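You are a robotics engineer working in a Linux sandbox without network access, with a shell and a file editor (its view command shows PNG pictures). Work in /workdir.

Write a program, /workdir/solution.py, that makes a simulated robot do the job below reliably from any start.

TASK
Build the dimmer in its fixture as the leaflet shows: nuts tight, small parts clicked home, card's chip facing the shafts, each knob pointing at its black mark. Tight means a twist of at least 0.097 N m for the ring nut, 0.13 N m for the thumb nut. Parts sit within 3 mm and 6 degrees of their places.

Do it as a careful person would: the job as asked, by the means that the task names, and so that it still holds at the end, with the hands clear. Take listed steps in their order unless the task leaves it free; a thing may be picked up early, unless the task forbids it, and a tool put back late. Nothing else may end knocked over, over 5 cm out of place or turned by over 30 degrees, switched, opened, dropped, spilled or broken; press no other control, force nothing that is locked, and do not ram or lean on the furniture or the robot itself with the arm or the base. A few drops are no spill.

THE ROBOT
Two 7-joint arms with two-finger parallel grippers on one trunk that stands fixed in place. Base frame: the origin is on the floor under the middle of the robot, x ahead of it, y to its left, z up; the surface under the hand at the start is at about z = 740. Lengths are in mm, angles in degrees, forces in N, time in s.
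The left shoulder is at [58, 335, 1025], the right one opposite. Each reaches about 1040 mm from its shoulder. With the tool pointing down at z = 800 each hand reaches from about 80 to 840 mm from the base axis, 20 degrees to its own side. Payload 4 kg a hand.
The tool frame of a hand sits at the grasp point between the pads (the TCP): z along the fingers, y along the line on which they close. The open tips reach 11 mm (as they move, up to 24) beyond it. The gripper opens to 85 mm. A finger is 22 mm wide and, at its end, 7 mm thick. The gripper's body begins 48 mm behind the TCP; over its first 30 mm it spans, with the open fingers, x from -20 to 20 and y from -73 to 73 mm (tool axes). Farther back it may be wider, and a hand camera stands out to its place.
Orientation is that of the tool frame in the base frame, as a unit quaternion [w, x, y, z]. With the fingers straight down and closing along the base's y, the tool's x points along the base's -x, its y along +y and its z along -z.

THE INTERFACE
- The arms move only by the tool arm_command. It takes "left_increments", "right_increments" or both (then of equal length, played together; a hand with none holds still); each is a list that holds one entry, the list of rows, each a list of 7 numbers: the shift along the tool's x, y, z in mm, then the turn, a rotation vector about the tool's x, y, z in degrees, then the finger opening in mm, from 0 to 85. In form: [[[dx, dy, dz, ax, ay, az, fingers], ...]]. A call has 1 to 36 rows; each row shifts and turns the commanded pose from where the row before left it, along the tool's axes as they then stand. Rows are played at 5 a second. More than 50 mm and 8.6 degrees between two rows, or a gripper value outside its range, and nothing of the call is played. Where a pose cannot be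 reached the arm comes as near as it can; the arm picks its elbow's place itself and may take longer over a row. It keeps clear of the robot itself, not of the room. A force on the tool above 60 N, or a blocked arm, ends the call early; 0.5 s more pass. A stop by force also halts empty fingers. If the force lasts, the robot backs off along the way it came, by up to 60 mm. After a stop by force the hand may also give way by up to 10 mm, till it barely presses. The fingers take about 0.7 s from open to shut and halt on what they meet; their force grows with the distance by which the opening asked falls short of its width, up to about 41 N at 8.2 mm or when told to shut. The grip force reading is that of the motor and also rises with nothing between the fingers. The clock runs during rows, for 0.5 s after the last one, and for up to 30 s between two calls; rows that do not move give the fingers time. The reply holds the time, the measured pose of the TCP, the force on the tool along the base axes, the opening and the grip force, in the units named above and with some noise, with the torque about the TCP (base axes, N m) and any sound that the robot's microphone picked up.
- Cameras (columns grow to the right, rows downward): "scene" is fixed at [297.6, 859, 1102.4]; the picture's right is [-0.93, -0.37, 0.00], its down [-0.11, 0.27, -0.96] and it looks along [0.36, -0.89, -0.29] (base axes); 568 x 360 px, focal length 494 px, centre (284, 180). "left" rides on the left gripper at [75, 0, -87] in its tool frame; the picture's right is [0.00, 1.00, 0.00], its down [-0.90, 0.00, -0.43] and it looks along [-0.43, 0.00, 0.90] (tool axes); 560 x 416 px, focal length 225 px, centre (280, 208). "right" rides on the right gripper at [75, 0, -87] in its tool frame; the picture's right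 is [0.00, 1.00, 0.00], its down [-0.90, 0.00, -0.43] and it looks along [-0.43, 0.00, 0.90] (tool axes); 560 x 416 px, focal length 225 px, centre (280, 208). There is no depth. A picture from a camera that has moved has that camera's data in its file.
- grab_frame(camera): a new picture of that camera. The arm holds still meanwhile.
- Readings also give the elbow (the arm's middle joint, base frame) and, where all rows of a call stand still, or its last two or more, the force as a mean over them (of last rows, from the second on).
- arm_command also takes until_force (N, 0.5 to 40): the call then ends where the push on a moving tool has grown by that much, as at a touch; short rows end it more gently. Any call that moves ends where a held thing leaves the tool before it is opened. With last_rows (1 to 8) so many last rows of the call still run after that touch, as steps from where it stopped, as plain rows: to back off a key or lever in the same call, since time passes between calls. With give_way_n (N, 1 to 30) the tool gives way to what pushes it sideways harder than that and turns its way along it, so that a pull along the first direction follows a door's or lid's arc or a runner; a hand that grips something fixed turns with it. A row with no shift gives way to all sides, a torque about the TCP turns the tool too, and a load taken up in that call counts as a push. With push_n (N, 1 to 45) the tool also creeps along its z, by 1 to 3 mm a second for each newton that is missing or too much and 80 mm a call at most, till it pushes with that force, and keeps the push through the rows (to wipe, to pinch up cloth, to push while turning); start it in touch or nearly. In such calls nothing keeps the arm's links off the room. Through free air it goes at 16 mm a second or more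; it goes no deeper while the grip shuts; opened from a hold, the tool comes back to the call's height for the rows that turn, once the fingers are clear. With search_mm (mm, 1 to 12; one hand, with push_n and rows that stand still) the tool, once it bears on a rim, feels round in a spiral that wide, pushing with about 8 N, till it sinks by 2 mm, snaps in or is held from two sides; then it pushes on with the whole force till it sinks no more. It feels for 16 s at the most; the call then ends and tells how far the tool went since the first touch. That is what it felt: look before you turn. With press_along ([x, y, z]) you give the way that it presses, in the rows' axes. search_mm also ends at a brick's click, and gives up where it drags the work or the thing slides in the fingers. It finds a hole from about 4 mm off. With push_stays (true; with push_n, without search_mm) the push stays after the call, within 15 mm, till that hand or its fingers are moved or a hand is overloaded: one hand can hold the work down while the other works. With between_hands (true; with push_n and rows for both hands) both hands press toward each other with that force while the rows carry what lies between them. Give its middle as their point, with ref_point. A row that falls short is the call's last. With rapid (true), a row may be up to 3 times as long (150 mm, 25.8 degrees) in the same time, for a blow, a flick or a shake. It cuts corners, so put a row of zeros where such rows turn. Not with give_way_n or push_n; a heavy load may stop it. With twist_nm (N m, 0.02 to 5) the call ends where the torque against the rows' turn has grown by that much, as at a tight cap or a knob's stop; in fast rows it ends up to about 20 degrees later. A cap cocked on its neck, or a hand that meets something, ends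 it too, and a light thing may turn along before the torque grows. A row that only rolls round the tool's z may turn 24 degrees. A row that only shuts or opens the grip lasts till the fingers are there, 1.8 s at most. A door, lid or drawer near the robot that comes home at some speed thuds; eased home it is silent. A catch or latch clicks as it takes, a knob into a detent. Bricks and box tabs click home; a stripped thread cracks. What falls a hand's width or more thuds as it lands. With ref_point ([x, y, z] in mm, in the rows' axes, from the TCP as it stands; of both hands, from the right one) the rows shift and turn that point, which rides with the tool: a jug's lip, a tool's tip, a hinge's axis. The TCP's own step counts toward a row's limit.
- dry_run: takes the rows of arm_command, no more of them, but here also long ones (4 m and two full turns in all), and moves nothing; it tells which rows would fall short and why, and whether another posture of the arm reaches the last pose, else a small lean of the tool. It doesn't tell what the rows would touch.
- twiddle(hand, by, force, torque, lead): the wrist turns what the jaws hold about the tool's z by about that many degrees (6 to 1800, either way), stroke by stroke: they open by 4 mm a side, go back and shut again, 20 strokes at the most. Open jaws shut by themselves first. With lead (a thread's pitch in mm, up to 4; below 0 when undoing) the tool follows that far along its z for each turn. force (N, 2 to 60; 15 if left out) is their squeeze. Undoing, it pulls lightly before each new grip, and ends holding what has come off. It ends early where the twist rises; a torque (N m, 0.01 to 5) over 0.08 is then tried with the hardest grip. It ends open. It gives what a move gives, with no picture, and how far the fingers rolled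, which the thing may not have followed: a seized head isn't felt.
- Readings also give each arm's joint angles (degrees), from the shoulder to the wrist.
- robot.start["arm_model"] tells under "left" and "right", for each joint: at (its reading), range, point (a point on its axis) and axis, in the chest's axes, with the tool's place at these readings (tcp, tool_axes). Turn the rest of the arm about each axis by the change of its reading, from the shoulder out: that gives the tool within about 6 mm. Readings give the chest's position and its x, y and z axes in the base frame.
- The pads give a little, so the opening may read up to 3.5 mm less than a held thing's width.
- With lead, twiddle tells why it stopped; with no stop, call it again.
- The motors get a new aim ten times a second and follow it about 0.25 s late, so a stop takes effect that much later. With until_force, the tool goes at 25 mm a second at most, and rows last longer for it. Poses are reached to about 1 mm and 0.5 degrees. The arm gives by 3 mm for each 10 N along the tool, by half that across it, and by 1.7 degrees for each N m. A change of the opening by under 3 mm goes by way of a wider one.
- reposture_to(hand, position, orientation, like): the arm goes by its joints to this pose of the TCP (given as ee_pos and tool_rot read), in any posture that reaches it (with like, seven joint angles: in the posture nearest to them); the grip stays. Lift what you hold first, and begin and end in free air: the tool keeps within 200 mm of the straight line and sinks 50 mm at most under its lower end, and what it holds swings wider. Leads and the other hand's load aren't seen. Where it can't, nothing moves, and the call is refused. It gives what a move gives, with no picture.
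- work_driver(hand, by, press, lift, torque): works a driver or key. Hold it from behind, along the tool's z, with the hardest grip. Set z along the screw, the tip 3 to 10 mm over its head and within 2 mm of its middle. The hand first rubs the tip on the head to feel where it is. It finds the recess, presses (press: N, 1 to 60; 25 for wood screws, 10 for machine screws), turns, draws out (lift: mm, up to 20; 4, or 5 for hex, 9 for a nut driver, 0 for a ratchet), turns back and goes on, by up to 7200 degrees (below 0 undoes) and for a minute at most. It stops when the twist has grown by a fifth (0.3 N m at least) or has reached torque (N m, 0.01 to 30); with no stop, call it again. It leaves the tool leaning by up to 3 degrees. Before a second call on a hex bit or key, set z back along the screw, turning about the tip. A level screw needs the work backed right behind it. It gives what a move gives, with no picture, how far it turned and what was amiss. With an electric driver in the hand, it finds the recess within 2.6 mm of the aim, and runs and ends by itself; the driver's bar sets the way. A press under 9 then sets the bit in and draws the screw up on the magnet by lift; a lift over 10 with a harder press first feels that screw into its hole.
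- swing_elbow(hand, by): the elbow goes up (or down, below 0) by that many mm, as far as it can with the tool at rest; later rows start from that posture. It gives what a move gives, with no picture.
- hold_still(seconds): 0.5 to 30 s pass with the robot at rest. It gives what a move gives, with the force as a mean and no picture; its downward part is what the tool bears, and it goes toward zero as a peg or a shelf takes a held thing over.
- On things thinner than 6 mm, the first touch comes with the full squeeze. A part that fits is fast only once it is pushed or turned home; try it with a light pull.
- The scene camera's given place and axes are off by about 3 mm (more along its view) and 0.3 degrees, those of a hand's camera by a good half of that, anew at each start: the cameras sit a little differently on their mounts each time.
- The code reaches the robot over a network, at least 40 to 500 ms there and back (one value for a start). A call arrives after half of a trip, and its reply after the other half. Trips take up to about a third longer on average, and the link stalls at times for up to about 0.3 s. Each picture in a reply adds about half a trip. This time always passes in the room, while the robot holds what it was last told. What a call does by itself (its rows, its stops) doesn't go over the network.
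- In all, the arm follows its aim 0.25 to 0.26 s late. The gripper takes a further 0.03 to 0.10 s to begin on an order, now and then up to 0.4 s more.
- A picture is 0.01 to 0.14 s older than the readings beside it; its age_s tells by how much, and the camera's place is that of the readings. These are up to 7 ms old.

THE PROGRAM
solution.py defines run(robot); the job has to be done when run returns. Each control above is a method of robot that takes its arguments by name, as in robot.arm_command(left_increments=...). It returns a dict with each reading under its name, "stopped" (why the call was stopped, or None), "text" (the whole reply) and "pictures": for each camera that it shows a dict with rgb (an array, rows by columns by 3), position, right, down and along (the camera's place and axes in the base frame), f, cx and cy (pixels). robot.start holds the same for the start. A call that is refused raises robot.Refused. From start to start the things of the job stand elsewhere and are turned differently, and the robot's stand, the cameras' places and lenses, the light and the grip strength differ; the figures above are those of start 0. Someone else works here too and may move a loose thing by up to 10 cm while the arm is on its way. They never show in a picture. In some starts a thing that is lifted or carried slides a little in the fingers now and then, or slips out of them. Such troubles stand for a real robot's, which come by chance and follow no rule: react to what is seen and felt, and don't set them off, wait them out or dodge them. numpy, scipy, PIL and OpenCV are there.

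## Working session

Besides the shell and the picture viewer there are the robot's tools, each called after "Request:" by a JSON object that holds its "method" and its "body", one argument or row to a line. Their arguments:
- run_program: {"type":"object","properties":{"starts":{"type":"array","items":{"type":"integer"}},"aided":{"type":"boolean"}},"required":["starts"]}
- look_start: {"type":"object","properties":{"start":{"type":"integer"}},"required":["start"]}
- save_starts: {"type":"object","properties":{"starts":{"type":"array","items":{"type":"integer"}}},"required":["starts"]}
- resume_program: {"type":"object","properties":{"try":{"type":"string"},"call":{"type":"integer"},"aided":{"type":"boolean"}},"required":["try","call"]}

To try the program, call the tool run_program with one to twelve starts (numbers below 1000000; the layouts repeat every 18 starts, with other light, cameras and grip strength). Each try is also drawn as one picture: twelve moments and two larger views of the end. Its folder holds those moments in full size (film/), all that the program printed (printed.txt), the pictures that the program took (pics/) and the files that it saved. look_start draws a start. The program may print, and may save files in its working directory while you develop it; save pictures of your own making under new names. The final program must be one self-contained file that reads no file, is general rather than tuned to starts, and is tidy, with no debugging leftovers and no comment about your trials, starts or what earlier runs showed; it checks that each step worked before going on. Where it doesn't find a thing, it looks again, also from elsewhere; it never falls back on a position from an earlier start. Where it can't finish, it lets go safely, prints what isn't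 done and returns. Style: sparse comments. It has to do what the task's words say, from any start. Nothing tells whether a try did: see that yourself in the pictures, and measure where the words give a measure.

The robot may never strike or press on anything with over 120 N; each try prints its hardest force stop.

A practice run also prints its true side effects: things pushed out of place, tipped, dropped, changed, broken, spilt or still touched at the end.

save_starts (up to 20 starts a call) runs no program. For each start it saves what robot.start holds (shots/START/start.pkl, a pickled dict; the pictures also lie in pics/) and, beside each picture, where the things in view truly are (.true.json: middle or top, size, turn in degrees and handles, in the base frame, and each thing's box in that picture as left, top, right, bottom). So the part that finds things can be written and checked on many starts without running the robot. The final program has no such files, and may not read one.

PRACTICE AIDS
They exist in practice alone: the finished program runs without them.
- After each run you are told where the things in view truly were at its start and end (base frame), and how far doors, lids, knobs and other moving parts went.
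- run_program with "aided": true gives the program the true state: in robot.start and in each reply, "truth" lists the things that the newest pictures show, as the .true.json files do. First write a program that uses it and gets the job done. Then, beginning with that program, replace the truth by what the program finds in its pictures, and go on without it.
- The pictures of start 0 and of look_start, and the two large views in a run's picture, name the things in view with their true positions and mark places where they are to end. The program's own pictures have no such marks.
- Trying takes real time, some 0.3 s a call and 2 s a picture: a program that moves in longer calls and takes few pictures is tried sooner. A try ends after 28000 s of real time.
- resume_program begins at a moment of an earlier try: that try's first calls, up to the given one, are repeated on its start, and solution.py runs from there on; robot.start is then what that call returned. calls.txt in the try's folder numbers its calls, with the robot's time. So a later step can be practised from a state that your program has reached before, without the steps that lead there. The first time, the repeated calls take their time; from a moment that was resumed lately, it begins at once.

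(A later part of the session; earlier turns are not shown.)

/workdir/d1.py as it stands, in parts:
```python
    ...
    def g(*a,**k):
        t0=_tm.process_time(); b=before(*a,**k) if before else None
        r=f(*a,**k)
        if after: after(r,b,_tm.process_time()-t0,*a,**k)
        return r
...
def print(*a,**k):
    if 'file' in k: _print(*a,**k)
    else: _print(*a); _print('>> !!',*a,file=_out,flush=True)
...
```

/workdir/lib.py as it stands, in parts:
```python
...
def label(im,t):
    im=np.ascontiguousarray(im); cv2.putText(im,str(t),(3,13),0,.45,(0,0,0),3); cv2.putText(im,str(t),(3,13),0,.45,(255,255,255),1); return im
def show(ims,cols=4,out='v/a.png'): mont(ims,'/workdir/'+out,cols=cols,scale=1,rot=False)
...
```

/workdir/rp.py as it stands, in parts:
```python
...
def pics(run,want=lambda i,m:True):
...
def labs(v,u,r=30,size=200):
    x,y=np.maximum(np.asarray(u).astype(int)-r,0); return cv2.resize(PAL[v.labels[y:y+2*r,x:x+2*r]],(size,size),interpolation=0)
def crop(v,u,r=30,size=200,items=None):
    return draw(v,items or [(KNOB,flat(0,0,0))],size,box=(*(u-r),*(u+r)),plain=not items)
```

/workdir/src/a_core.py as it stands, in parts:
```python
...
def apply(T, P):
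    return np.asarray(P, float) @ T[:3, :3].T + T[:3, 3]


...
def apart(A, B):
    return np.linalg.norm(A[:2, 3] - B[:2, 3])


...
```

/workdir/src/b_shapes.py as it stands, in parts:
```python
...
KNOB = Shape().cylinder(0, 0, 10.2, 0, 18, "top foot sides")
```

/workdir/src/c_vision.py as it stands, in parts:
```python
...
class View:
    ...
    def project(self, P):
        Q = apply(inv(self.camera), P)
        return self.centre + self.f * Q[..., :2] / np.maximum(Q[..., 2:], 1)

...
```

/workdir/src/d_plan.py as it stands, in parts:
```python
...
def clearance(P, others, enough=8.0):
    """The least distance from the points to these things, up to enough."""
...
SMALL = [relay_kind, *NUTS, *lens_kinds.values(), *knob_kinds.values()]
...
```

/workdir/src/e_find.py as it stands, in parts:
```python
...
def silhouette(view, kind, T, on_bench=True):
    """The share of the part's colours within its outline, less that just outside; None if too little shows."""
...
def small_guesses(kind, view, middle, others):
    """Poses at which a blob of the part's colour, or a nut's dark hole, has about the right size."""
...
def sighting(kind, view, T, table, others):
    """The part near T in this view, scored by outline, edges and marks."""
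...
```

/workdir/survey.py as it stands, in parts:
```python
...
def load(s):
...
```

View /workdir/v/a.png

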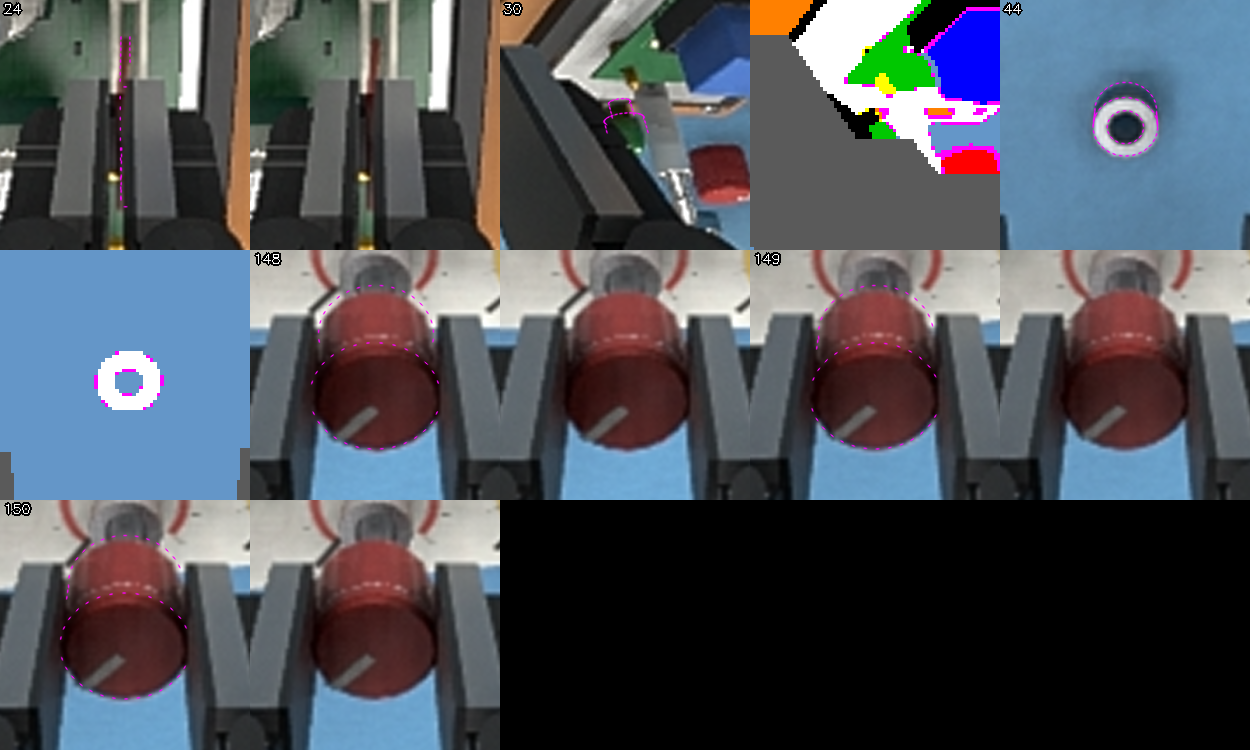

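```bash
cd /workdir && cat > t17.py <<'E'
from rp import *
ims=[]; k=0
for v in pics('015_start0',lambda i,m:'look_closely' in m['caller'] and i>60):
    th=min([t for t in v.loose if t.kind in SMALL],key=lambda t:apart(t.pose,v.tool))
    if th.kind.name=='green lens' and (k:=k+1)<3 or th.kind.shape is KNOB:
        u=v.project(th.at+Z*8); G=[g for g in small_guesses(th.kind,v,v.F[:3,3],v.large) if apart(g,th.pose)<15]
        print(v.i,th.kind.name,[(round(float(silhouette(v,th.kind,g,False) or -1),2),round(float(silhouette(v,th.kind,g,True) or -1),2),g[:3,3]-th.at,[clearance(apply(g,[Z*4]),[o]) for o in v.large][:3],sighting(th.kind,v,g,740,v.large).score) for g in G])
        ims+=[label(crop(v,u,30,300,[tuple(th)]),v.i),labs(v,u,30,300)]
        if th.kind.shape is KNOB: ims+=[crop(v,u,24,300)]
for v in pics('015_start0',lambda i,m:'after_take' in str(m['caller']) and m['load'][0]=='red knob'):
    ims+=[crop(v,v.project(v.load.at+Z*10),30,300)]
show(ims[:12],4)
E
python t17.py
```

```text
68 green lens [(0.73, 0.73, array([-0.9 ,  3.26,  0.  ]), [np.float64(3.944984776899105), 8.0, 8.0], np.float64(0.5045968248365135))]
73 green lens [(0.69, 0.69, array([-1.29,  3.54,  0.  ]), [np.float64(3.9446546375476146), 8.0, 8.0], np.float64(0.578558628303649))]
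146 red knob [(0.94, 0.94, array([-0.7 , -0.6 ,  0.11]), [8.0, 8.0, 8.0], np.float64(0.9552238805970149))]
```

View /workdir/v/a.png

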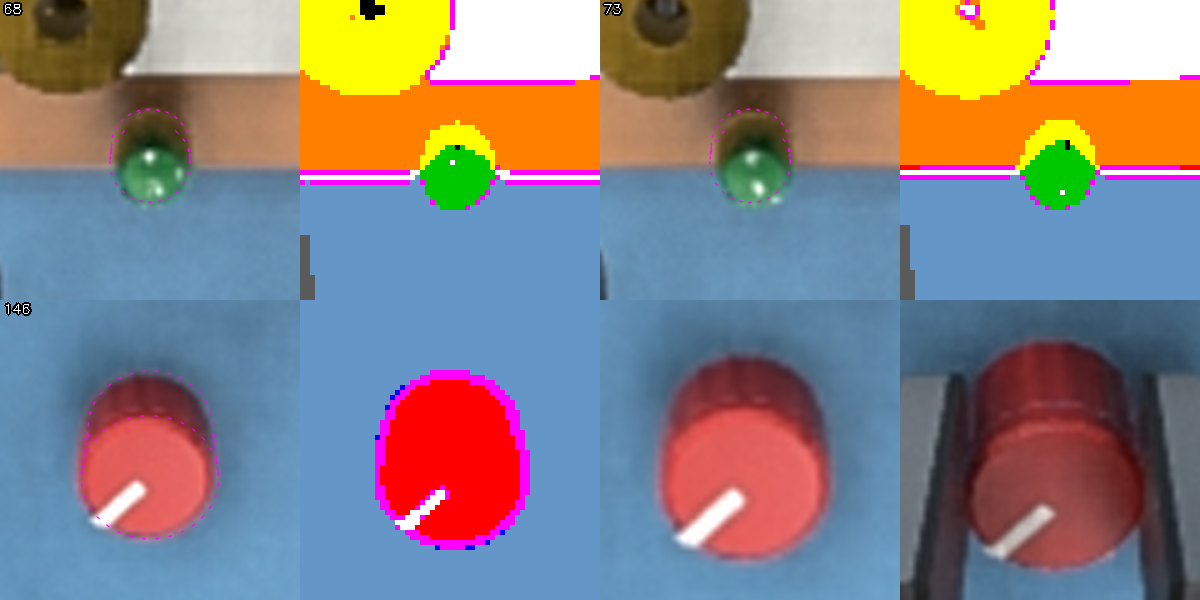

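```bash
cd /workdir && wc -l src/*.py && cat build.py
```

```text
  242 src/a_core.py
  178 src/b_shapes.py
  213 src/c_vision.py
  130 src/d_plan.py
  186 src/e_find.py
  423 src/f_job.py
   31 src/z_dev.py
 1403 total
import glob,sys
# python build.py [dev files...]  -> solution.py ; without arguments the final program
src=''.join(open(f).read() for f in sorted(glob.glob('/workdir/src/[a-y]*.py')))
if len(sys.argv)>1: src+='\n'+open('/workdir/src/z_dev.py').read()+''.join('\n'+open(f).read() for f in sys.argv[1:])
open('/workdir/solution.py','w').write(src); compile(src,'solution.py','exec')
```

```bash
cd /workdir && cat src/a_core.py src/b_shapes.py
```

```text
"""Builds the four-channel dimmer in its fixture. Lengths in mm, angles in degrees, forces in N."""
import dataclasses
import functools
import itertools

import cv2
import numpy as np
from scipy.spatial.transform import Rotation

X, Y, Z = np.eye(3)
FLIP = np.diag([-1.0, 1.0, -1.0])


class Trouble(Exception):
    """A step did not work."""


# ---------------------------------------------------------------- geometry

def rot(v):
    return cv2.Rodrigues(np.radians(np.asarray(v, float)))[0]


def rotvec(R):
    return Rotation.from_matrix(R[:3, :3]).as_rotvec(degrees=True)


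def pose(p=(0, 0, 0), R=np.eye(3)):
    T = np.eye(4)
    T[:3, :3], T[:3, 3] = R, p
    return T


def flat(x, y, z, yaw=0.0):
    return pose((x, y, z), rot(Z * yaw))


def inv(T):
    return pose(-T[:3, :3].T @ T[:3, 3], T[:3, :3].T)


def apply(T, P):
    return np.asarray(P, float) @ T[:3, :3].T + T[:3, 3]


def shifted(T, d):
    return pose(T[:3, 3] + d, T[:3, :3])


def apart(A, B):
    return np.linalg.norm(A[:2, 3] - B[:2, 3])


def unit(v):
    return v / (np.linalg.norm(v, axis=-1, keepdims=True) + 1e-9)


def wrap(a):
    return (a + 180) % 360 - 180


def heading(v):
    return np.degrees(np.arctan2(v[1], v[0]))


def around(angles):
    a = np.radians(angles)
    return np.stack([np.cos(a), np.sin(a), 0 * a], -1)


def between(a, b):
    return np.degrees(np.arccos(np.clip(unit(a) @ unit(b), -1, 1)))


def swing(a, b):
    """The shortest rotation vector that takes direction a to b."""
    return unit(np.cross(a, b)) * between(a, b)


def downward(p, yaw=0.0, lean=0.0, toward=0.0):
    """A tool pose with the fingers down, their tips leaning in the direction toward."""
    return pose(p, rot(rot(Z * toward) @ -Y * lean) @ rot(Z * yaw) @ FLIP)


def tip_depth(opening):
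    """How far the finger tips reach beyond the TCP."""
    return np.sqrt(57.1 ** 2 - (opening / 2 - 4.9) ** 2) - 32.4


# ---------------------------------------------------------------- arms

UPPER_ARM, FOREARM, HAND = 420.8, 314.4, 309.5
REACH = 729.0


class Arm:
    def __init__(self, robot, name):
        self.robot, self.name = robot, name
        self.side = 1 if name == "left" else -1
        chest = np.array(robot.start["chest position"], float)
        joints = np.array(robot.start["arm_model"][name]["point"], float)
        self.shoulder = chest + [joints[0, 0], joints[0, 1], joints[1, 2]]
        self.fingers, self.fixture, self.load = 85.0, None, None
        self.read(robot.start)
        self.aim = self.now
        self.eye = Eye(robot.start["pictures"][name], self.now)

    def read(self, reply):
        w, x, y, z = reply[self.name + "_tool_rot"]
        self.now = pose(reply[self.name + "_ee_pos"], Rotation.from_quat([x, y, z, w]).as_matrix())
        self.winding = -self.side * reply[self.name + "_joint angles"][6]
        self.width = reply[self.name + "_width"]
        self.force = np.array(reply[self.name + "_force"], float)
        self.reply = reply
        return reply

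    @property
    def at(self):
        return self.now[:3, 3]

    def bearing(self, p):
        return heading(p - self.shoulder)

    def stretch(self, T):
        return np.linalg.norm(T[:3, 3] - HAND * T[:3, 2] - self.shoulder)

    def wrist_angles(self, T):
        """Bend of the wrist and roll of the hand (0 in mid range), with the elbow up and a little out."""
        span = T[:3, 3] - HAND * T[:3, 2] - self.shoulder
        d, along = np.linalg.norm(span), unit(span)
        a = min((UPPER_ARM ** 2 - FOREARM ** 2 + d * d) / (2 * d), UPPER_ARM)
        up = rot(along * -12 * self.side) @ unit(Z - along * along[2])
        forearm = span - a * along - np.sqrt(UPPER_ARM ** 2 - a * a) * up
        seen = T[:3, :3].T @ forearm
        return between(forearm, T[:3, 2]), heading(seen)

    def reaches(self, T, limit=REACH):
        if not 330 < self.stretch(T) <= limit:
            return False
        bend, roll = self.wrist_angles(T)
        return 18 < bend < 110 and abs(roll) < 163

    def eased(self, T, limit=REACH - 4):
        """T, leaned just enough to be within reach."""
        axis = rot(Z * self.bearing(T[:3, 3])) @ -Y
        for lean in range(60):
            out = pose(T[:3, 3], rot(axis * lean) @ T[:3, :3])
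            if self.stretch(out) <= limit:
                break
        return out

    def split(self, T, winding=0.0):
        """T's orientation as a lean and a yaw, the yaw counted along the roll joint's range."""
        lean = swing(-Z, T[:3, 2])
        yaw = heading((rot(-lean) @ T[:3, :3] @ FLIP)[:, 0])
        middle = self.bearing(T[:3, 3]) + 180 + winding + wrap(self.wrist_angles(T)[1] - winding)
        return lean, middle + wrap(yaw - middle)

    def path(self, targets, speed):
        """Poses a row apart along straight lines through the targets, from the commanded pose."""
        path = [self.aim]
        lean1, yaw1 = self.split(self.aim, self.winding)
        for T in targets:
            lean0, yaw0, (lean1, yaw1) = lean1, yaw1, self.split(T)
            if np.linalg.norm(rotvec(inv(path[-1]) @ T)) < 20 and apart(T, path[-1]) < 35:
                yaw1 = yaw0 + wrap(yaw1 - yaw0)
            turn = np.hypot(np.linalg.norm(lean1 - lean0), yaw1 - yaw0)
            start = path[-1][:3, 3]
            n = int(np.ceil(max(np.linalg.norm(T[:3, 3] - start) / speed, turn / 7.5, 0.1) - 1e-3))
            for s in np.arange(1, n + 1) / n:
                R = rot(lean0 + s * (lean1 - lean0)) @ rot(Z * (yaw0 + s * (yaw1 - yaw0))) @ FLIP
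                path.append(pose(start + s * (T[:3, 3] - start), R))
        return path

    def rows(self, targets, fingers=None, speed=45.0, rest=0):
        self.fingers = self.fingers if fingers is None else float(np.clip(fingers, 0, 85))
        path = self.path(targets, speed)
        steps = [inv(a) @ b for a, b in zip(path, path[1:])]
        return [[*map(float, T[:3, 3]), *map(float, rotvec(T)), self.fingers] for T in steps] + [self.still()] * rest

    def still(self):
        return [0.0] * 6 + [self.fingers]

    def follow(self, rows, reply, free=True):
        """Keeps track of the commanded pose, which the tool misses by a little each time."""
        self.read(reply)
        for row in rows:
            self.aim = self.aim @ pose(row[:3], rot(row[3:6]))
        miss = inv(self.aim) @ self.now
        far, turn = self.error(self.aim)
        if "on the row's line" in reply["text"] and any(rows[0][:3]):
            way = unit(np.array(rows[0][:3]))
            self.aim = self.aim @ pose(way * (way @ miss[:3, 3]))
        elif not free or reply["stopped"] or "now the measured" in reply["text"]:
            self.aim = self.now
        elif np.linalg.norm(self.force) < 3 and not any(rows[-1][:6]):
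            share = 0.35 if far < 2 and turn < 1 else 0.8
            self.aim = self.aim @ pose(share * miss[:3, 3], rot(share * rotvec(miss)))

    def play(self, rows, **options):
        for i in range(0, len(rows), 36):
            reply = self.robot.arm_command(**{self.name + "_increments": [rows[i:i + 36]]}, **options)
            self.follow(rows[i:i + 36], reply, not {"push_n", "give_way_n"} & set(options))
            if reply["stopped"]:
                break
        return self.reply

    def go(self, *targets, fingers=None, speed=45.0, rest=0, **options):
        return self.play(self.rows(targets, fingers, speed, rest), **options)

    def error(self, T):
        return np.linalg.norm(T[:3, 3] - self.at), np.linalg.norm(rotvec(inv(self.now) @ T))

    def settle(self, T, within=0.8, tries=3, **options):
        """Goes to T and corrects what the tool misses it by."""
        for _ in range(tries):
            self.go(T, rest=3, **options)
            far, turn = self.error(T)
            if self.reply["stopped"] or (far < within and turn < 0.8):
                break

    def grip(self, fingers):
        self.fingers = float(fingers)
        return self.play([self.still()] * 2)

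    def look(self):
        picture = self.robot.grab_frame(camera=self.name)["pictures"][self.name]
        self.eye.mounts = self.eye.mounts[-14:] + [inv(self.now) @ camera_pose(picture)]
        return View(self.eye, picture, self.width)


def together(moves, rest=0):
    """Plays the rows of both arms at once; moves maps each arm to its rows."""
    n = max(map(len, moves.values())) + rest
    for i in range(0, n, 36):
        piece = {arm: (rows + [arm.still()] * n)[i:min(i + 36, n)] for arm, rows in moves.items()}
        reply = next(iter(moves)).robot.arm_command(**{arm.name + "_increments": [piece[arm]] for arm in moves})
        for arm in moves:
            arm.follow(piece[arm], reply)
        if reply["stopped"]:
            break
    return reply


# ---------------------------------------------------------------- shapes

class Shape:
    """Edges to look for, and the boxes and upright cylinders that hide them or stand in the way."""

    def __init__(self, step=2.0):
        self.step = step
        self.points, self.tangents, self.radii = np.zeros((0, 3)), np.zeros((0, 3)), np.zeros(0)
        self.boxes, self.cylinders = np.zeros((0, 6)), np.zeros((0, 5))

    def edge(self, points, tangents, radius=0.0):
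        self.points = np.vstack([self.points, points])
        self.tangents = np.vstack([self.tangents, np.broadcast_to(tangents, points.shape)])
        self.radii = np.append(self.radii, np.broadcast_to(radius, len(points)))
        return self

    def line(self, a, b, radius=0.0):
        a, b = np.array(a, float), np.array(b, float)
        n = int(np.clip(np.linalg.norm(b - a) / self.step - 1, 1, 24))
        return self.edge(np.linspace(a, b, n + 2)[1:-1], unit(b - a), radius)

    def rod(self, a, b, radius):
        return self.line(a, b, radius).line(a, b, -radius)

    def ball(self, centre, radius):
        return self.edge(np.tile(centre, (24, 1)), around(np.arange(24) * 15), radius)

    def frame(self, x, y, hx, hy, z):
        for s in (-1, 1):
            self.line((x + s * hx, y - hy, z), (x + s * hx, y + hy, z))
            self.line((x - hx, y + s * hy, z), (x + hx, y + s * hy, z))
        return self

    def circle(self, x, y, z, r, span=180):
        n = int(max(8, np.radians(2 * span) * r / self.step))
        out = around(span * ((2 * np.arange(n) + 1) / n - 1))
        return self.edge((x, y, z) + r * out, np.cross(Z, out))

    def box(self, x, y, hx, hy, z0, z1, edges="top"):
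        self.boxes = np.vstack([self.boxes, [x, y, (z0 + z1) / 2, hx, hy, (z1 - z0) / 2]])
        if "top" in edges:
            self.frame(x, y, hx, hy, z1)
        if "foot" in edges:
            self.frame(x, y, hx, hy, z0)
        if "sides" in edges:
            for a, b in itertools.product((-hx, hx), (-hy, hy)):
                self.line((x + a, y + b, z0), (x + a, y + b, z1))
        return self

    def cylinder(self, x, y, r, z0, z1, edges="top sides"):
        self.cylinders = np.vstack([self.cylinders, [x, y, (z0 + z1) / 2, r, (z1 - z0) / 2]])
        if "top" in edges:
            self.circle(x, y, z1, r)
        if "foot" in edges:
            self.circle(x, y, z0, r)
        if "sides" in edges:
            self.rod((x, y, z0), (x, y, z1), r)
        return self

    def outline(self, eye):
        """The edge points, those of round sides moved out to where the eye sees them."""
        return self.points + unit(np.cross(self.tangents, self.points - eye)) * self.radii[:, None]

    def hides(self, eye, P, margin=-0.35):
        D = eye - P
        D = np.where(abs(D) < 1e-6, 1e-6, D)[:, None]
        off = self.boxes[:, :3] - P[:, None]
        half = np.maximum(self.boxes[:, 3:] + margin, 0.05)
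        a, b = (off - half) / D, (off + half) / D
        hit = (np.maximum(np.minimum(a, b).max(2), 0) < np.minimum(np.maximum(a, b).min(2), 1)).any(1)
        off = self.cylinders[:, :3] - P[:, None]
        r, half = self.cylinders[:, 3] + margin, self.cylinders[:, 4] + margin
        dd, od = (D[..., :2] ** 2).sum(2), (off * D)[..., :2].sum(2)
        chord = np.sqrt(np.maximum(od * od - dd * ((off[..., :2] ** 2).sum(2) - r * r), 0))
        a, b = (off[..., 2] - half) / D[..., 2], (off[..., 2] + half) / D[..., 2]
        enter = np.maximum(np.maximum((od - chord) / dd, np.minimum(a, b)), 0)
        return hit | (enter < np.minimum((od + chord) / dd, np.maximum(a, b))).any(1)

    def distance(self, P):
        """From each point to the nearest solid; below 0 inside."""
        out = abs(P[:, None] - self.boxes[:, :3]) - self.boxes[:, 3:]
        off = P[:, None] - self.cylinders[:, :3]
        rim = np.stack([np.hypot(off[..., 0], off[..., 1]), abs(off[..., 2])], 2) - self.cylinders[:, 3:]
        return np.hstack([np.linalg.norm(np.maximum(d, 0), axis=2) + np.minimum(d.max(2), 0)
                          for d in (out, rim)]).min(1)

    def solids(self):
        """For each solid, points along its rims and corners."""
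        found = []
        for x, y, z, hx, hy, hz in self.boxes:
            rims = Shape(3.0).box(x, y, hx, hy, z - hz, z + hz, "top foot sides")
            found.append(np.vstack([rims.points, (x, y, z) + CORNERS * (hx, hy, hz)]))
        for x, y, z, r, hz in self.cylinders:
            found.append(Shape(3.0).cylinder(x, y, r, z - hz, z + hz, "top foot").points)
        return found

    def skin(self):
        return np.vstack(self.solids)

    def bounds(self):
        return self.skin.min(0), self.skin.max(0)

    def radius(self):
        return np.linalg.norm(self.skin[:, :2], axis=1).max()


CORNERS = np.array(list(itertools.product((-1.0, 1.0), repeat=3)))


@functools.lru_cache(maxsize=None)
def gripper(opening):
    """The hand in its tool frame."""
    shape, half, tip = Shape(), opening / 2, tip_depth(opening)
    for s in (-1, 1):
        shape.box(0, s * (half + 3.5), 11, 3.5, tip - 38, tip, "")
        shape.box(0, s * (half + 7), 11, 7, tip - 38, tip - 24, "")
        shape.box(0, s * (half + 14), 18, 14, tip - 56, tip - 38, "")
    shape.box(0, 0, 20, 52 + half / 2, -80, tip - 56, "")
    return shape.box(0, 0, 42, 60, -200, -78, "").box(70, 0, 28, 25, -120, -97, "")


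CHANNELS = {"red": 60.0, "yellow": 20.0, "green": -20.0, "blue": -60.0}
SHAFT_X, LENS_X, STUD_Y = -10.0, 18.0, 100.0
PINS = ((17, 78), (-17, 78), (17, -70), (-17, -78))


def fixture_shape():
    shape = Shape(5.0).box(0, 0, 49.5, 144.3, 0, 6).box(0, 0, 37.7, 123.5, 6, 12).box(0, 0, 28.8, 114.6, 12, 14)
    for x, y in itertools.product((-40, 40), (-135, 135)):
        shape.circle(x, y, 7.4, 3)
    for x, y in PINS:
        shape.cylinder(x, y, 3.4, 14, 20).cylinder(x, y, 1.6, 20, 27, "")
    for y in (-STUD_Y, STUD_Y):
        shape.cylinder(0, y, 4.25, 14, 42).cylinder(0, y, 2.0, 42, 57, "")
    return shape


def board_shape():
    shape = Shape(3.5).box(0, 0, 24, 85, 0, 1.6)
    for x, y in PINS:
        shape.circle(x, y, 1.6, 2)
    for y in CHANNELS.values():
        shape.box(SHAFT_X, y, 8.3, 8.3, 1.6, 13, "").cylinder(SHAFT_X, y, 8.25, 13, 21.8, "top")
        shape.cylinder(SHAFT_X, y, 3.8, 21.8, 35.5, "sides").cylinder(SHAFT_X, y, 3, 35.5, 49)
    shape.box(13, 40, 10.3, 12.5, 1.6, 8.5).box(13, 0, 3.8, 15, 1.6, 8.4).frame(13, 0, 1.5, 12.8, 8.4)
    return shape.box(13, -28, 6, 3, 1.6, 9, "").box(13, -52, 6, 3, 1.6, 9, "")


def cover_shape():
    shape = Shape(4.0).box(0, 0, 29, 113, 0, 30, "top foot sides")
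    for y in CHANNELS.values():
        shape.circle(SHAFT_X, y, 30, 4.2).circle(SHAFT_X, y, 30, 11.75, 125).circle(SHAFT_X, y, 30, 13.8, 125)
        shape.circle(LENS_X, y, 30, 3.9).circle(LENS_X, y, 30, 6.6).circle(LENS_X, y, 30, 8.9)
    return shape.circle(0, STUD_Y, 30, 3).circle(0, -STUD_Y, 30, 3)


def tray_shape():
    shape = Shape(3.0).box(0, 0, 45, 90, 0, 4).box(25, 45, 3.8, 15, 4, 11)
    for y in (-67.5, -22.5, 22.5, 67.5):
        shape.cylinder(-25, y, 7.2, 4, 9.5, "top").circle(-25, y, 9.5, 4.1)
    return shape.box(25, -33, 6, 3, 4, 15, "").box(25, -57, 6, 3, 4, 15, "")


FIXTURE, BOARD, COVER, TRAY = fixture_shape(), board_shape(), cover_shape(), tray_shape()
RELAY = Shape().box(0, 0, 7.5, 9.5, 0, 18, "top foot sides")
CARD = Shape().box(0, 0, 0.8, 12, 0, 19, "top sides").box(-1.8, 0, 1, 6, 9, 17, "")
FUSE = Shape().box(0, 0, 3, 16, -3, 3, "").rod((0, -16, 0), (0, 16, 0), 3)
THUMB_NUT = Shape().cylinder(0, 0, 8.7, 4, 12, "top foot sides").cylinder(0, 0, 5, 0, 4, "").circle(0, 0, 12, 2.7)
RING_NUT = Shape(1.5).cylinder(0, 0, 7.3, 0, 9, "top foot sides").circle(0, 0, 9, 4.1)
LENS = Shape(1.5).cylinder(0, 0, 6, 6, 12.5, "foot sides").cylinder(0, 0, 3.3, 0, 6, "foot sides")
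LENS.ball((0, 0, 12), 6).cylinder(0, 0, 4.3, 12.5, 16.2, "").cylinder(0, 0, 2, 16, 17.7, "")
KNOB = Shape().cylinder(0, 0, 10.2, 0, 18, "top foot sides")
```

```bash
cd /workdir && cat src/c_vision.py src/d_plan.py
```

```text
# ---------------------------------------------------------------- pictures

HUES = {"red": (-28, 35, 0.25), "orange": (-62, -28, 0.25), "yellow": (-108, -62, 0.14), "green": (-168, -108, 0.2),
        "blue": (95, 138, 0.3), "bench": (138, 185, 0.16)}
LABEL = {name: k for k, name in enumerate(["other", "pale", "dark", "hidden", *HUES])}


def camera_pose(picture):
    u, _, vt = np.linalg.svd(np.stack([picture["right"], picture["down"], picture["along"]], 1))
    return pose(picture["position"], u @ vt)


class Eye:
    """A hand's camera: its given mount, and how it truly sits and magnifies."""

    def __init__(self, picture, tool):
        self.mounts = [inv(tool) @ camera_pose(picture)]
        self.errors = np.zeros(7)

    @property
    def mount(self):
        turns = [rotvec(inv(self.mounts[0]) @ T) for T in self.mounts]
        return pose(np.median([T[:3, 3] for T in self.mounts], 0), self.mounts[0][:3, :3] @ rot(np.median(turns, 0)))


class View:
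    def __init__(self, eye, picture, opening=None):
        self.eye, self.rgb, self.opening, self.on_hand = eye, picture["rgb"], opening, opening is not None
        self.given, self.given_f = camera_pose(picture), picture["f"]
        self.centre = np.array([picture["cx"], picture["cy"]]) - 0.5
        self.tool = self.given @ inv(eye.mount)
        self.size = np.array(self.rgb.shape[1::-1])

    @property
    def camera(self):
        return self.given @ pose(self.eye.errors[:3], rot(self.eye.errors[3:6]))

    @property
    def f(self):
        return self.given_f * (1 + self.eye.errors[6] / 100)

    def smooth(self):
        return cv2.GaussianBlur(self.rgb.astype(np.float32), (0, 0), 0.6)

    def edges(self):
        """For eight directions, how clearly (0 to 255) an edge runs across it at each pixel."""
        gx, gy = (cv2.Sobel(self.smooth, cv2.CV_32F, k, 1 - k, scale=1 / 8) for k in (1, 0))
        xx, xy, yy = (gx * gx).sum(2), (gx * gy).sum(2), (gy * gy).sum(2)
        steep = [np.sqrt(np.maximum(xx * c * c + xy * 2 * c * s + yy * s * s, 0))
                 for c, s in around(np.arange(8) * 22.5)[:, :2].astype(np.float32)]
        return np.stack([cv2.GaussianBlur(255 * np.maximum(steep[k] - steep[k - 4], 0) / (steep[k] + 8), (0, 0), 0.8)
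                         .astype(np.uint8) for k in range(8)])

    def labels(self):
        """The colour class of each pixel, with the light's cast taken from the blue bench."""
        r, g, b = cv2.split(np.log(self.smooth + 8))
        red, blue = r - g, b - g
        bench = (abs(red + 0.37) < 0.13) & (abs(blue - 0.21) < 0.1) & (g > 4.2)
        if bench.sum() > 3000:
            red, blue = red - 0.35 - np.median(red[bench]), blue + 0.21 - np.median(blue[bench])
        hue, strength = np.degrees(np.arctan2(blue, red)), np.hypot(red, blue)
        labels = np.where(strength < 0.14, LABEL["pale"], 0).astype(np.uint8)
        for name, (low, high, least) in HUES.items():
            labels[((hue - low) % 360 < high - low) & (strength > least)] = LABEL[name]
        labels[(labels == LABEL["bench"]) & (blue > 0.37)] = LABEL["blue"]
        labels[self.smooth.max(2) < 42] = LABEL["dark"]
        for box in gripper(round(self.opening)).boxes[:-2] if self.on_hand else ():
            corners = self.project(apply(self.tool, box[:3] + CORNERS * (box[3:] + 0.5)))
            cv2.fillConvexPoly(labels, cv2.convexHull(np.rint(corners).astype(np.int32)), LABEL["hidden"])
        return labels

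    def holes(self):
        """Small dark spots with light all round them."""
        light = self.smooth.max(2)
        round_ = cv2.getStructuringElement(cv2.MORPH_ELLIPSE, (21, 21))
        return (light < 0.5 * cv2.morphologyEx(light, cv2.MORPH_CLOSE, round_)) & (self.labels != LABEL["hidden"])

    def project(self, P):
        Q = apply(inv(self.camera), P)
        return self.centre + self.f * Q[..., :2] / np.maximum(Q[..., 2:], 1)

    def colour(self, P):
        u = self.project(P).astype(np.float32)
        return cv2.remap(self.smooth, u.reshape(1, -1, 2), None, cv2.INTER_LINEAR).reshape(P.shape)

    def meets(self, pixels, z):
        """Where the rays through these pixels reach the height z."""
        q = (np.asarray(pixels, float) - self.centre) / self.f
        rays = np.concatenate([q, np.ones(q.shape[:-1] + (1,))], -1) @ self.camera[:3, :3].T
        return self.camera[:3, 3] + rays * (z - self.camera[2, 3]) / np.minimum(rays[..., 2:], -1e-3)

    def shows(self, P, others=(), margin=0.7):
        """Which points lie in the picture, hidden neither by the hand nor by the other things."""
        u, eye = self.project(P), self.camera[:3, 3]
        ok = ((u > 4) & (u < self.size - 5)).all(1)
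        hand = [(gripper(round(self.opening)), self.tool, margin)] if self.on_hand else []
        for shape, T, grown in hand + [(*other, -0.35) for other in others]:
            ok &= ~shape.hides(apply(inv(T), eye), apply(inv(T), P), grown)
        return ok

    def visible(self, shape, T, others=()):
        """The shape's edge points in sight, their pixels and the edges' normals in the picture."""
        P = apply(T, shape.outline(apply(inv(T), self.camera[:3, 3])))
        ok = self.shows(P, [(shape, T), *others])
        P, u = P[ok], self.project(P[ok])
        along = unit(self.project(P + 0.1 * shape.tangents[ok] @ T[:3, :3].T) - u)
        return P, u, along[:, ::-1] * (-1, 1)

    def match(self, shape, T, reach, others=()):
        """For each edge point: how it moves the edge in the picture, how far off the found edge is, its weight."""
        P, u, normal = self.visible(shape, T, others)
        if not len(P):
            return P, P, np.zeros(0), np.zeros(0)
        s = np.arange(-reach - 1, reach + 1.01, 0.25)
        profile = 0
        for k in (-1, 0, 1):
            q = ((u + k * normal[:, ::-1] * (1, -1))[:, None] + s[:, None] * normal[:, None]).astype(np.float32)
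            profile = profile + cv2.remap(self.smooth, q[..., 0], q[..., 1], cv2.INTER_CUBIC,
                                          borderMode=cv2.BORDER_REPLICATE) / 3
        steep, s = np.linalg.norm(profile[:, 4:] - profile[:, :-4], axis=2), s[3:-3]
        a, b, c = steep[:, :-2], steep[:, 1:-1], steep[:, 2:]
        score = b * ((b >= a) & (b > c)) * np.exp(-0.85 * (s / reach) ** 2)
        best = np.arange(len(P)), score.argmax(1)
        off = s[best[1]] + 0.125 * (a - c)[best] / np.minimum((a - 2 * b + c)[best], -1e-6)
        weight = np.clip((b[best] - 3) / 17, 0, 1) * (score[best] > 0)
        slope = np.stack([((self.project(P + 0.01 * axis) - u) * normal).sum(1) * 100 for axis in (X, Y, Z)], 1)
        return P, slope, np.clip(off, -reach, reach), weight


def motion_rows(frame, P, slope):
    """How shifts and turns in this frame move the edges."""
    P, slope = apply(inv(frame), P), slope @ frame[:3, :3]
    return np.hstack([slope, np.radians(np.cross(P, slope))])


def robust_step(J, off, weight, x, loose, reach):
    prior, step = 0.25 / (np.asarray(loose, float) + 1e-4) ** 2, np.zeros(len(x))
    for k in range(8):
        w = weight / (1 + ((J @ step - off) / (reach * (0.6 if k < 2 else 0.25))) ** 2)
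        step = np.linalg.solve(J.T @ (J * w[:, None]) + np.diag(prior), J.T @ (w * off) - prior * x)
    return step


def support(shape, T, views, others=()):
    """The share of the edge points in sight that lie on an edge, and their number."""
    found = [view.match(shape, T, 2.0, others)[2:] for view in views]
    off, weight = map(np.concatenate, zip(*found))
    return (np.minimum(3 * weight, 1) * np.exp(-off ** 2)).sum() / (len(off) + len(shape.points) / 16), len(off)


STANDING = (20, 20, 0, 0, 0, 20)


def fit(shape, T, views, loose=STANDING, reaches=(3, 2.5, 2, 1.5, 1.5), frame=None, others=(), start=None):
    """Moves the shape onto the pictures' edges; loose tells how freely it may shift and turn in the frame."""
    frame = T if frame is None else frame
    first = np.eye(4) if start is None else inv(frame) @ start @ inv(T) @ frame
    x = np.concatenate([first[:3, 3], rotvec(first)])
    for reach in reaches:
        moved = frame @ pose(x[:3], rot(x[3:]))
        P, slope, off, weight = map(np.concatenate, zip(*[view.match(shape, moved @ inv(frame) @ T, reach, others)
                                                          for view in views]))
        x += robust_step(motion_rows(pose(moved[:3, 3], frame[:3, :3]), P, slope), off, weight, x, loose, reach)
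    return frame @ pose(x[:3], rot(x[3:])) @ inv(frame) @ T


def grid(span, step, axes=(X, Y)):
    ticks = np.arange(-int(span / step), int(span / step) + 1) * step
    return np.array(list(itertools.product(ticks, repeat=len(axes)))) @ np.array(axes)


def sweep(shape, poses, shifts, views, others=()):
    """The shifted pose whose edges the pictures show best, and its score."""
    best = -1.0, poses[0]
    for T in poses:
        total, count = np.zeros(len(shifts)), 4
        for view in views:
            P, _, normal = view.visible(shape, T, others)
            thin = len(P) // 250 + 1
            u = np.rint(view.project(P[::thin] + shifts[:, None])).astype(int).clip(0, view.size - 1)
            way = np.rint(heading(normal[::thin].T) / 22.5).astype(int) % 8
            total += view.edges[way, u[..., 1], u[..., 0]].sum(1) * (thin / 255)
            count += len(P)
        if total.max() / count > best[0]:
            best = total.max() / count, shifted(T, shifts[total.argmax()])
    return best[1], best[0]


def turned(T, angles):
    return [pose(T[:3, 3], rot(Z * a) @ T[:3, :3]) for a in angles]


def calibrate(eye, T, views, others=()):
    """Finds the camera's errors and the fixture's pose together, from views on all sides of it."""
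    first, x = T, np.concatenate([np.zeros(6), eye.errors])
    loose = (10, 10, 3, 0.05, 0.05, 3, 2, 2, 2, 0.4, 0.4, 0.4, 1)
    for reach in (5, 4, 3, 3, 2, 2, 1.5, 1.5, 1.5):
        rows = []
        for view in views:
            P, slope, off, weight = view.match(FIXTURE, T, reach, others)
            Q = apply(inv(view.camera), P)
            zoom = ((slope @ view.camera[:3, :2]) * Q[:, :2]).sum(1) / 100
            rows.append((np.column_stack([motion_rows(T, P, slope), -motion_rows(view.camera, P, slope), zoom]),
                         off, weight))
        x += robust_step(*map(np.concatenate, zip(*rows)), x, loose, reach)
        T, eye.errors = first @ pose(x[:3], rot(x[3:6])), x[6:].copy()
    return T


# ---------------------------------------------------------------- parts and grips

@dataclasses.dataclass(eq=False)
class Grip:
    """The tool's pose in a part's frame before the fingers shut, and after."""
    tool: np.ndarray
    shut: np.ndarray
    width: float
    cost: float


def grips(places, width, low, yaws, pitches=range(-40, 41, 5), cost=0.0):
    """Tool poses in a part's frame whose lowest finger corner is at the height low."""
    found = []
    for (x, y), yaw, pitch in itertools.product(places, yaws, pitches):
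        R = rot(Z * yaw) @ FLIP @ rot(Y * pitch)
        tip = np.array([x, y, low + 11 * abs(R[2, 0])]) + R[:, 0] * 10 * R[2, 0]
        tool = pose(tip - tip_depth(width) * R[:, 2], R)
        found.append(Grip(tool, tool, width, cost + abs(pitch) / 5))
    return found


def clearance(P, others, enough=8.0):
    """The least distance from the points to these things, up to enough."""
    least = enough
    for shape, T in others:
        Q = apply(inv(T), P)
        Q = Q[((Q > shape.bounds[0] - enough) & (Q < shape.bounds[1] + enough)).all(1)]
        if len(Q):
            least = min(least, shape.distance(Q).min())
    return least


def room(shape, T, others, enough=8.0):
    """The least distance between a shape and these things, up to enough."""
    near = [(other, U) for other, U in others
            if np.linalg.norm(T[:2, 3] - U[:2, 3]) < other.radius + shape.radius + enough]
    if not near:
        return enough
    theirs = np.vstack([apply(U, other.skin) for other, U in near])
    return min(clearance(apply(T, shape.skin), near, enough), clearance(theirs, [(shape, T)], enough))


@dataclasses.dataclass(eq=False)
class Kind:
    """A sort of part; period is the turn after which it looks the same, 0 if it is round."""
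    name: str
    shape: Shape
    colours: tuple
    period: int = 0
    grips: list = ()
    face: Shape = None


@dataclasses.dataclass(eq=False)
class Thing:
    kind: Kind
    pose: np.ndarray
    score: float = 1.0

    def __iter__(self):
        return iter((self.kind.shape, self.pose))

    @property
    def at(self):
        return self.pose[:3, 3]


ALL_ROUND = range(0, 360, 15)
OFF_POINTER = [yaw for yaw in ALL_ROUND if abs(wrap(2 * yaw)) <= 120]
fixture_kind = Kind("fixture", FIXTURE, ("orange",), 180)
tray_kind = Kind("tray", TRAY, ("pale",), 360)
board_kind = Kind("board", BOARD, ("green",), 360,
                  [grip for y in CHANNELS.values() for yaw in ALL_ROUND if abs(wrap(2 * yaw)) >= 90
                   for grip in grips([(SHAFT_X, y)], 16.5, 13.5, [yaw], cost=abs(y) / 10 - abs(wrap(2 * yaw)) / 90)])
cover_kind = Kind("cover", COVER, ("pale",), 360,
                  [grip for y in range(-60, 61, 20) for grip in grips([(0, y)], 58, 10, (90, 270), cost=abs(y) / 5)])
relay_kind = Kind("relay", RELAY, ("blue",), 180,
                  grips([(0, 0)], 19, 11, (0, 180)) + grips([(0, 0)], 15, 11, (90, 270)))
card_kind = Kind("card", CARD, ("red",), 360, grips([(-1, 0)], 3.6, 12, (90, 270)))
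fuse_kind = Kind("fuse", FUSE, ("pale", "other"), 180, grips([(0, 0)], 32, -1.8, (0, 180)))
thumb_kind = Kind("thumb nut", THUMB_NUT, ("yellow", "orange"), 0, grips([(0, 0)], 17.6, 4.5, ALL_ROUND))
ring_kind = Kind("ring nut", RING_NUT, ("pale", "dark"), 0, grips([(0, 0)], 14.6, 2, ALL_ROUND),
                 Shape().cylinder(0, 0, 7.3, 8.8, 9))
lens_kinds = {colour: Kind(colour + " lens", LENS, (colour,), 0, grips([(0, 0)], 12, 8, ALL_ROUND))
              for colour in CHANNELS}
knob_kinds = {colour: Kind(colour + " knob", KNOB, (colour,), 0, grips([(0, 0)], 20.4, 7, OFF_POINTER))
              for colour in CHANNELS}
NUTS = (thumb_kind, ring_kind)
SMALL = [relay_kind, *NUTS, *lens_kinds.values(), *knob_kinds.values()]
SPARE, RELEASE = 9.0, 5.0


def rough_grips(kind):
    """For moving a large part nearer: the hand may also lean across it, and the part tips to match."""
    own = grips([(0, y) for y in (-80, -40, 0, 40, 80)], 58, 6, (90, 270)) if kind is cover_kind else kind.grips
    found = []
    for grip, roll in itertools.product(own, (0, -6, 6, -12, 12) if kind.shape.radius > 50 else (0,)):
        tip = grip.tool[:3, 3] + tip_depth(grip.width) * grip.tool[:3, 2]
        tipped = pose(tip + Z * abs(roll) * grip.width / 100, rot(unit(grip.tool[:3, 0] * (1, 1, 0)) * roll)) @ pose(-tip)
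        found.append(Grip(tipped @ grip.tool, grip.tool, grip.width, grip.cost + abs(roll) * 1.5 + abs(tip[1]) / 10))
    return found


def posture_cost(arm, tool, opening, others):
    """How awkward it is to work at this pose, and to come down to it."""
    inward = -arm.side * (tool[1, 3] - arm.fixture[1, 3])
    if inward > 220 or not arm.reaches(tool):
        return np.inf
    gap = room(gripper(round(opening)), tool, others, 5.0)
    return ((5 - gap) ** 2 / 2 + 30 * (gap < 0.5) + max(inward, 0) / 100 + max(arm.stretch(tool) - 715, 0) / 10
            + (max(abs(arm.wrist_angles(tool)[1]) - 100, 0) / 30) ** 2)


def choose(arms, choices, T, goals, here, there, spare=SPARE):
    """The cheapest arm, grip and goal for taking a part from T; goals are in the fixture's frame."""
    best, known = (60.0, None, None, None), {}
    for grip in sorted(choices, key=lambda grip: grip.cost):
        for arm in arms if grip.cost < best[0] else ():
            cost = grip.cost + posture_cost(arm, T @ grip.tool, grip.width + spare, here)
            for goal in goals if cost < best[0] else ():
                tool = arm.fixture @ goal @ grip.shut
                key = arm, *np.round(tool[:3].ravel(), 1)
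                if key not in known:
                    known[key] = posture_cost(arm, tool, grip.width + RELEASE, there), arm.split(tool)[1]
                total = cost + known[key][0] + abs(known[key][1] - arm.split(T @ grip.tool)[1]) / 200
                best = min(best, (total, arm, grip, goal), key=lambda plan: plan[0])
    return best
```

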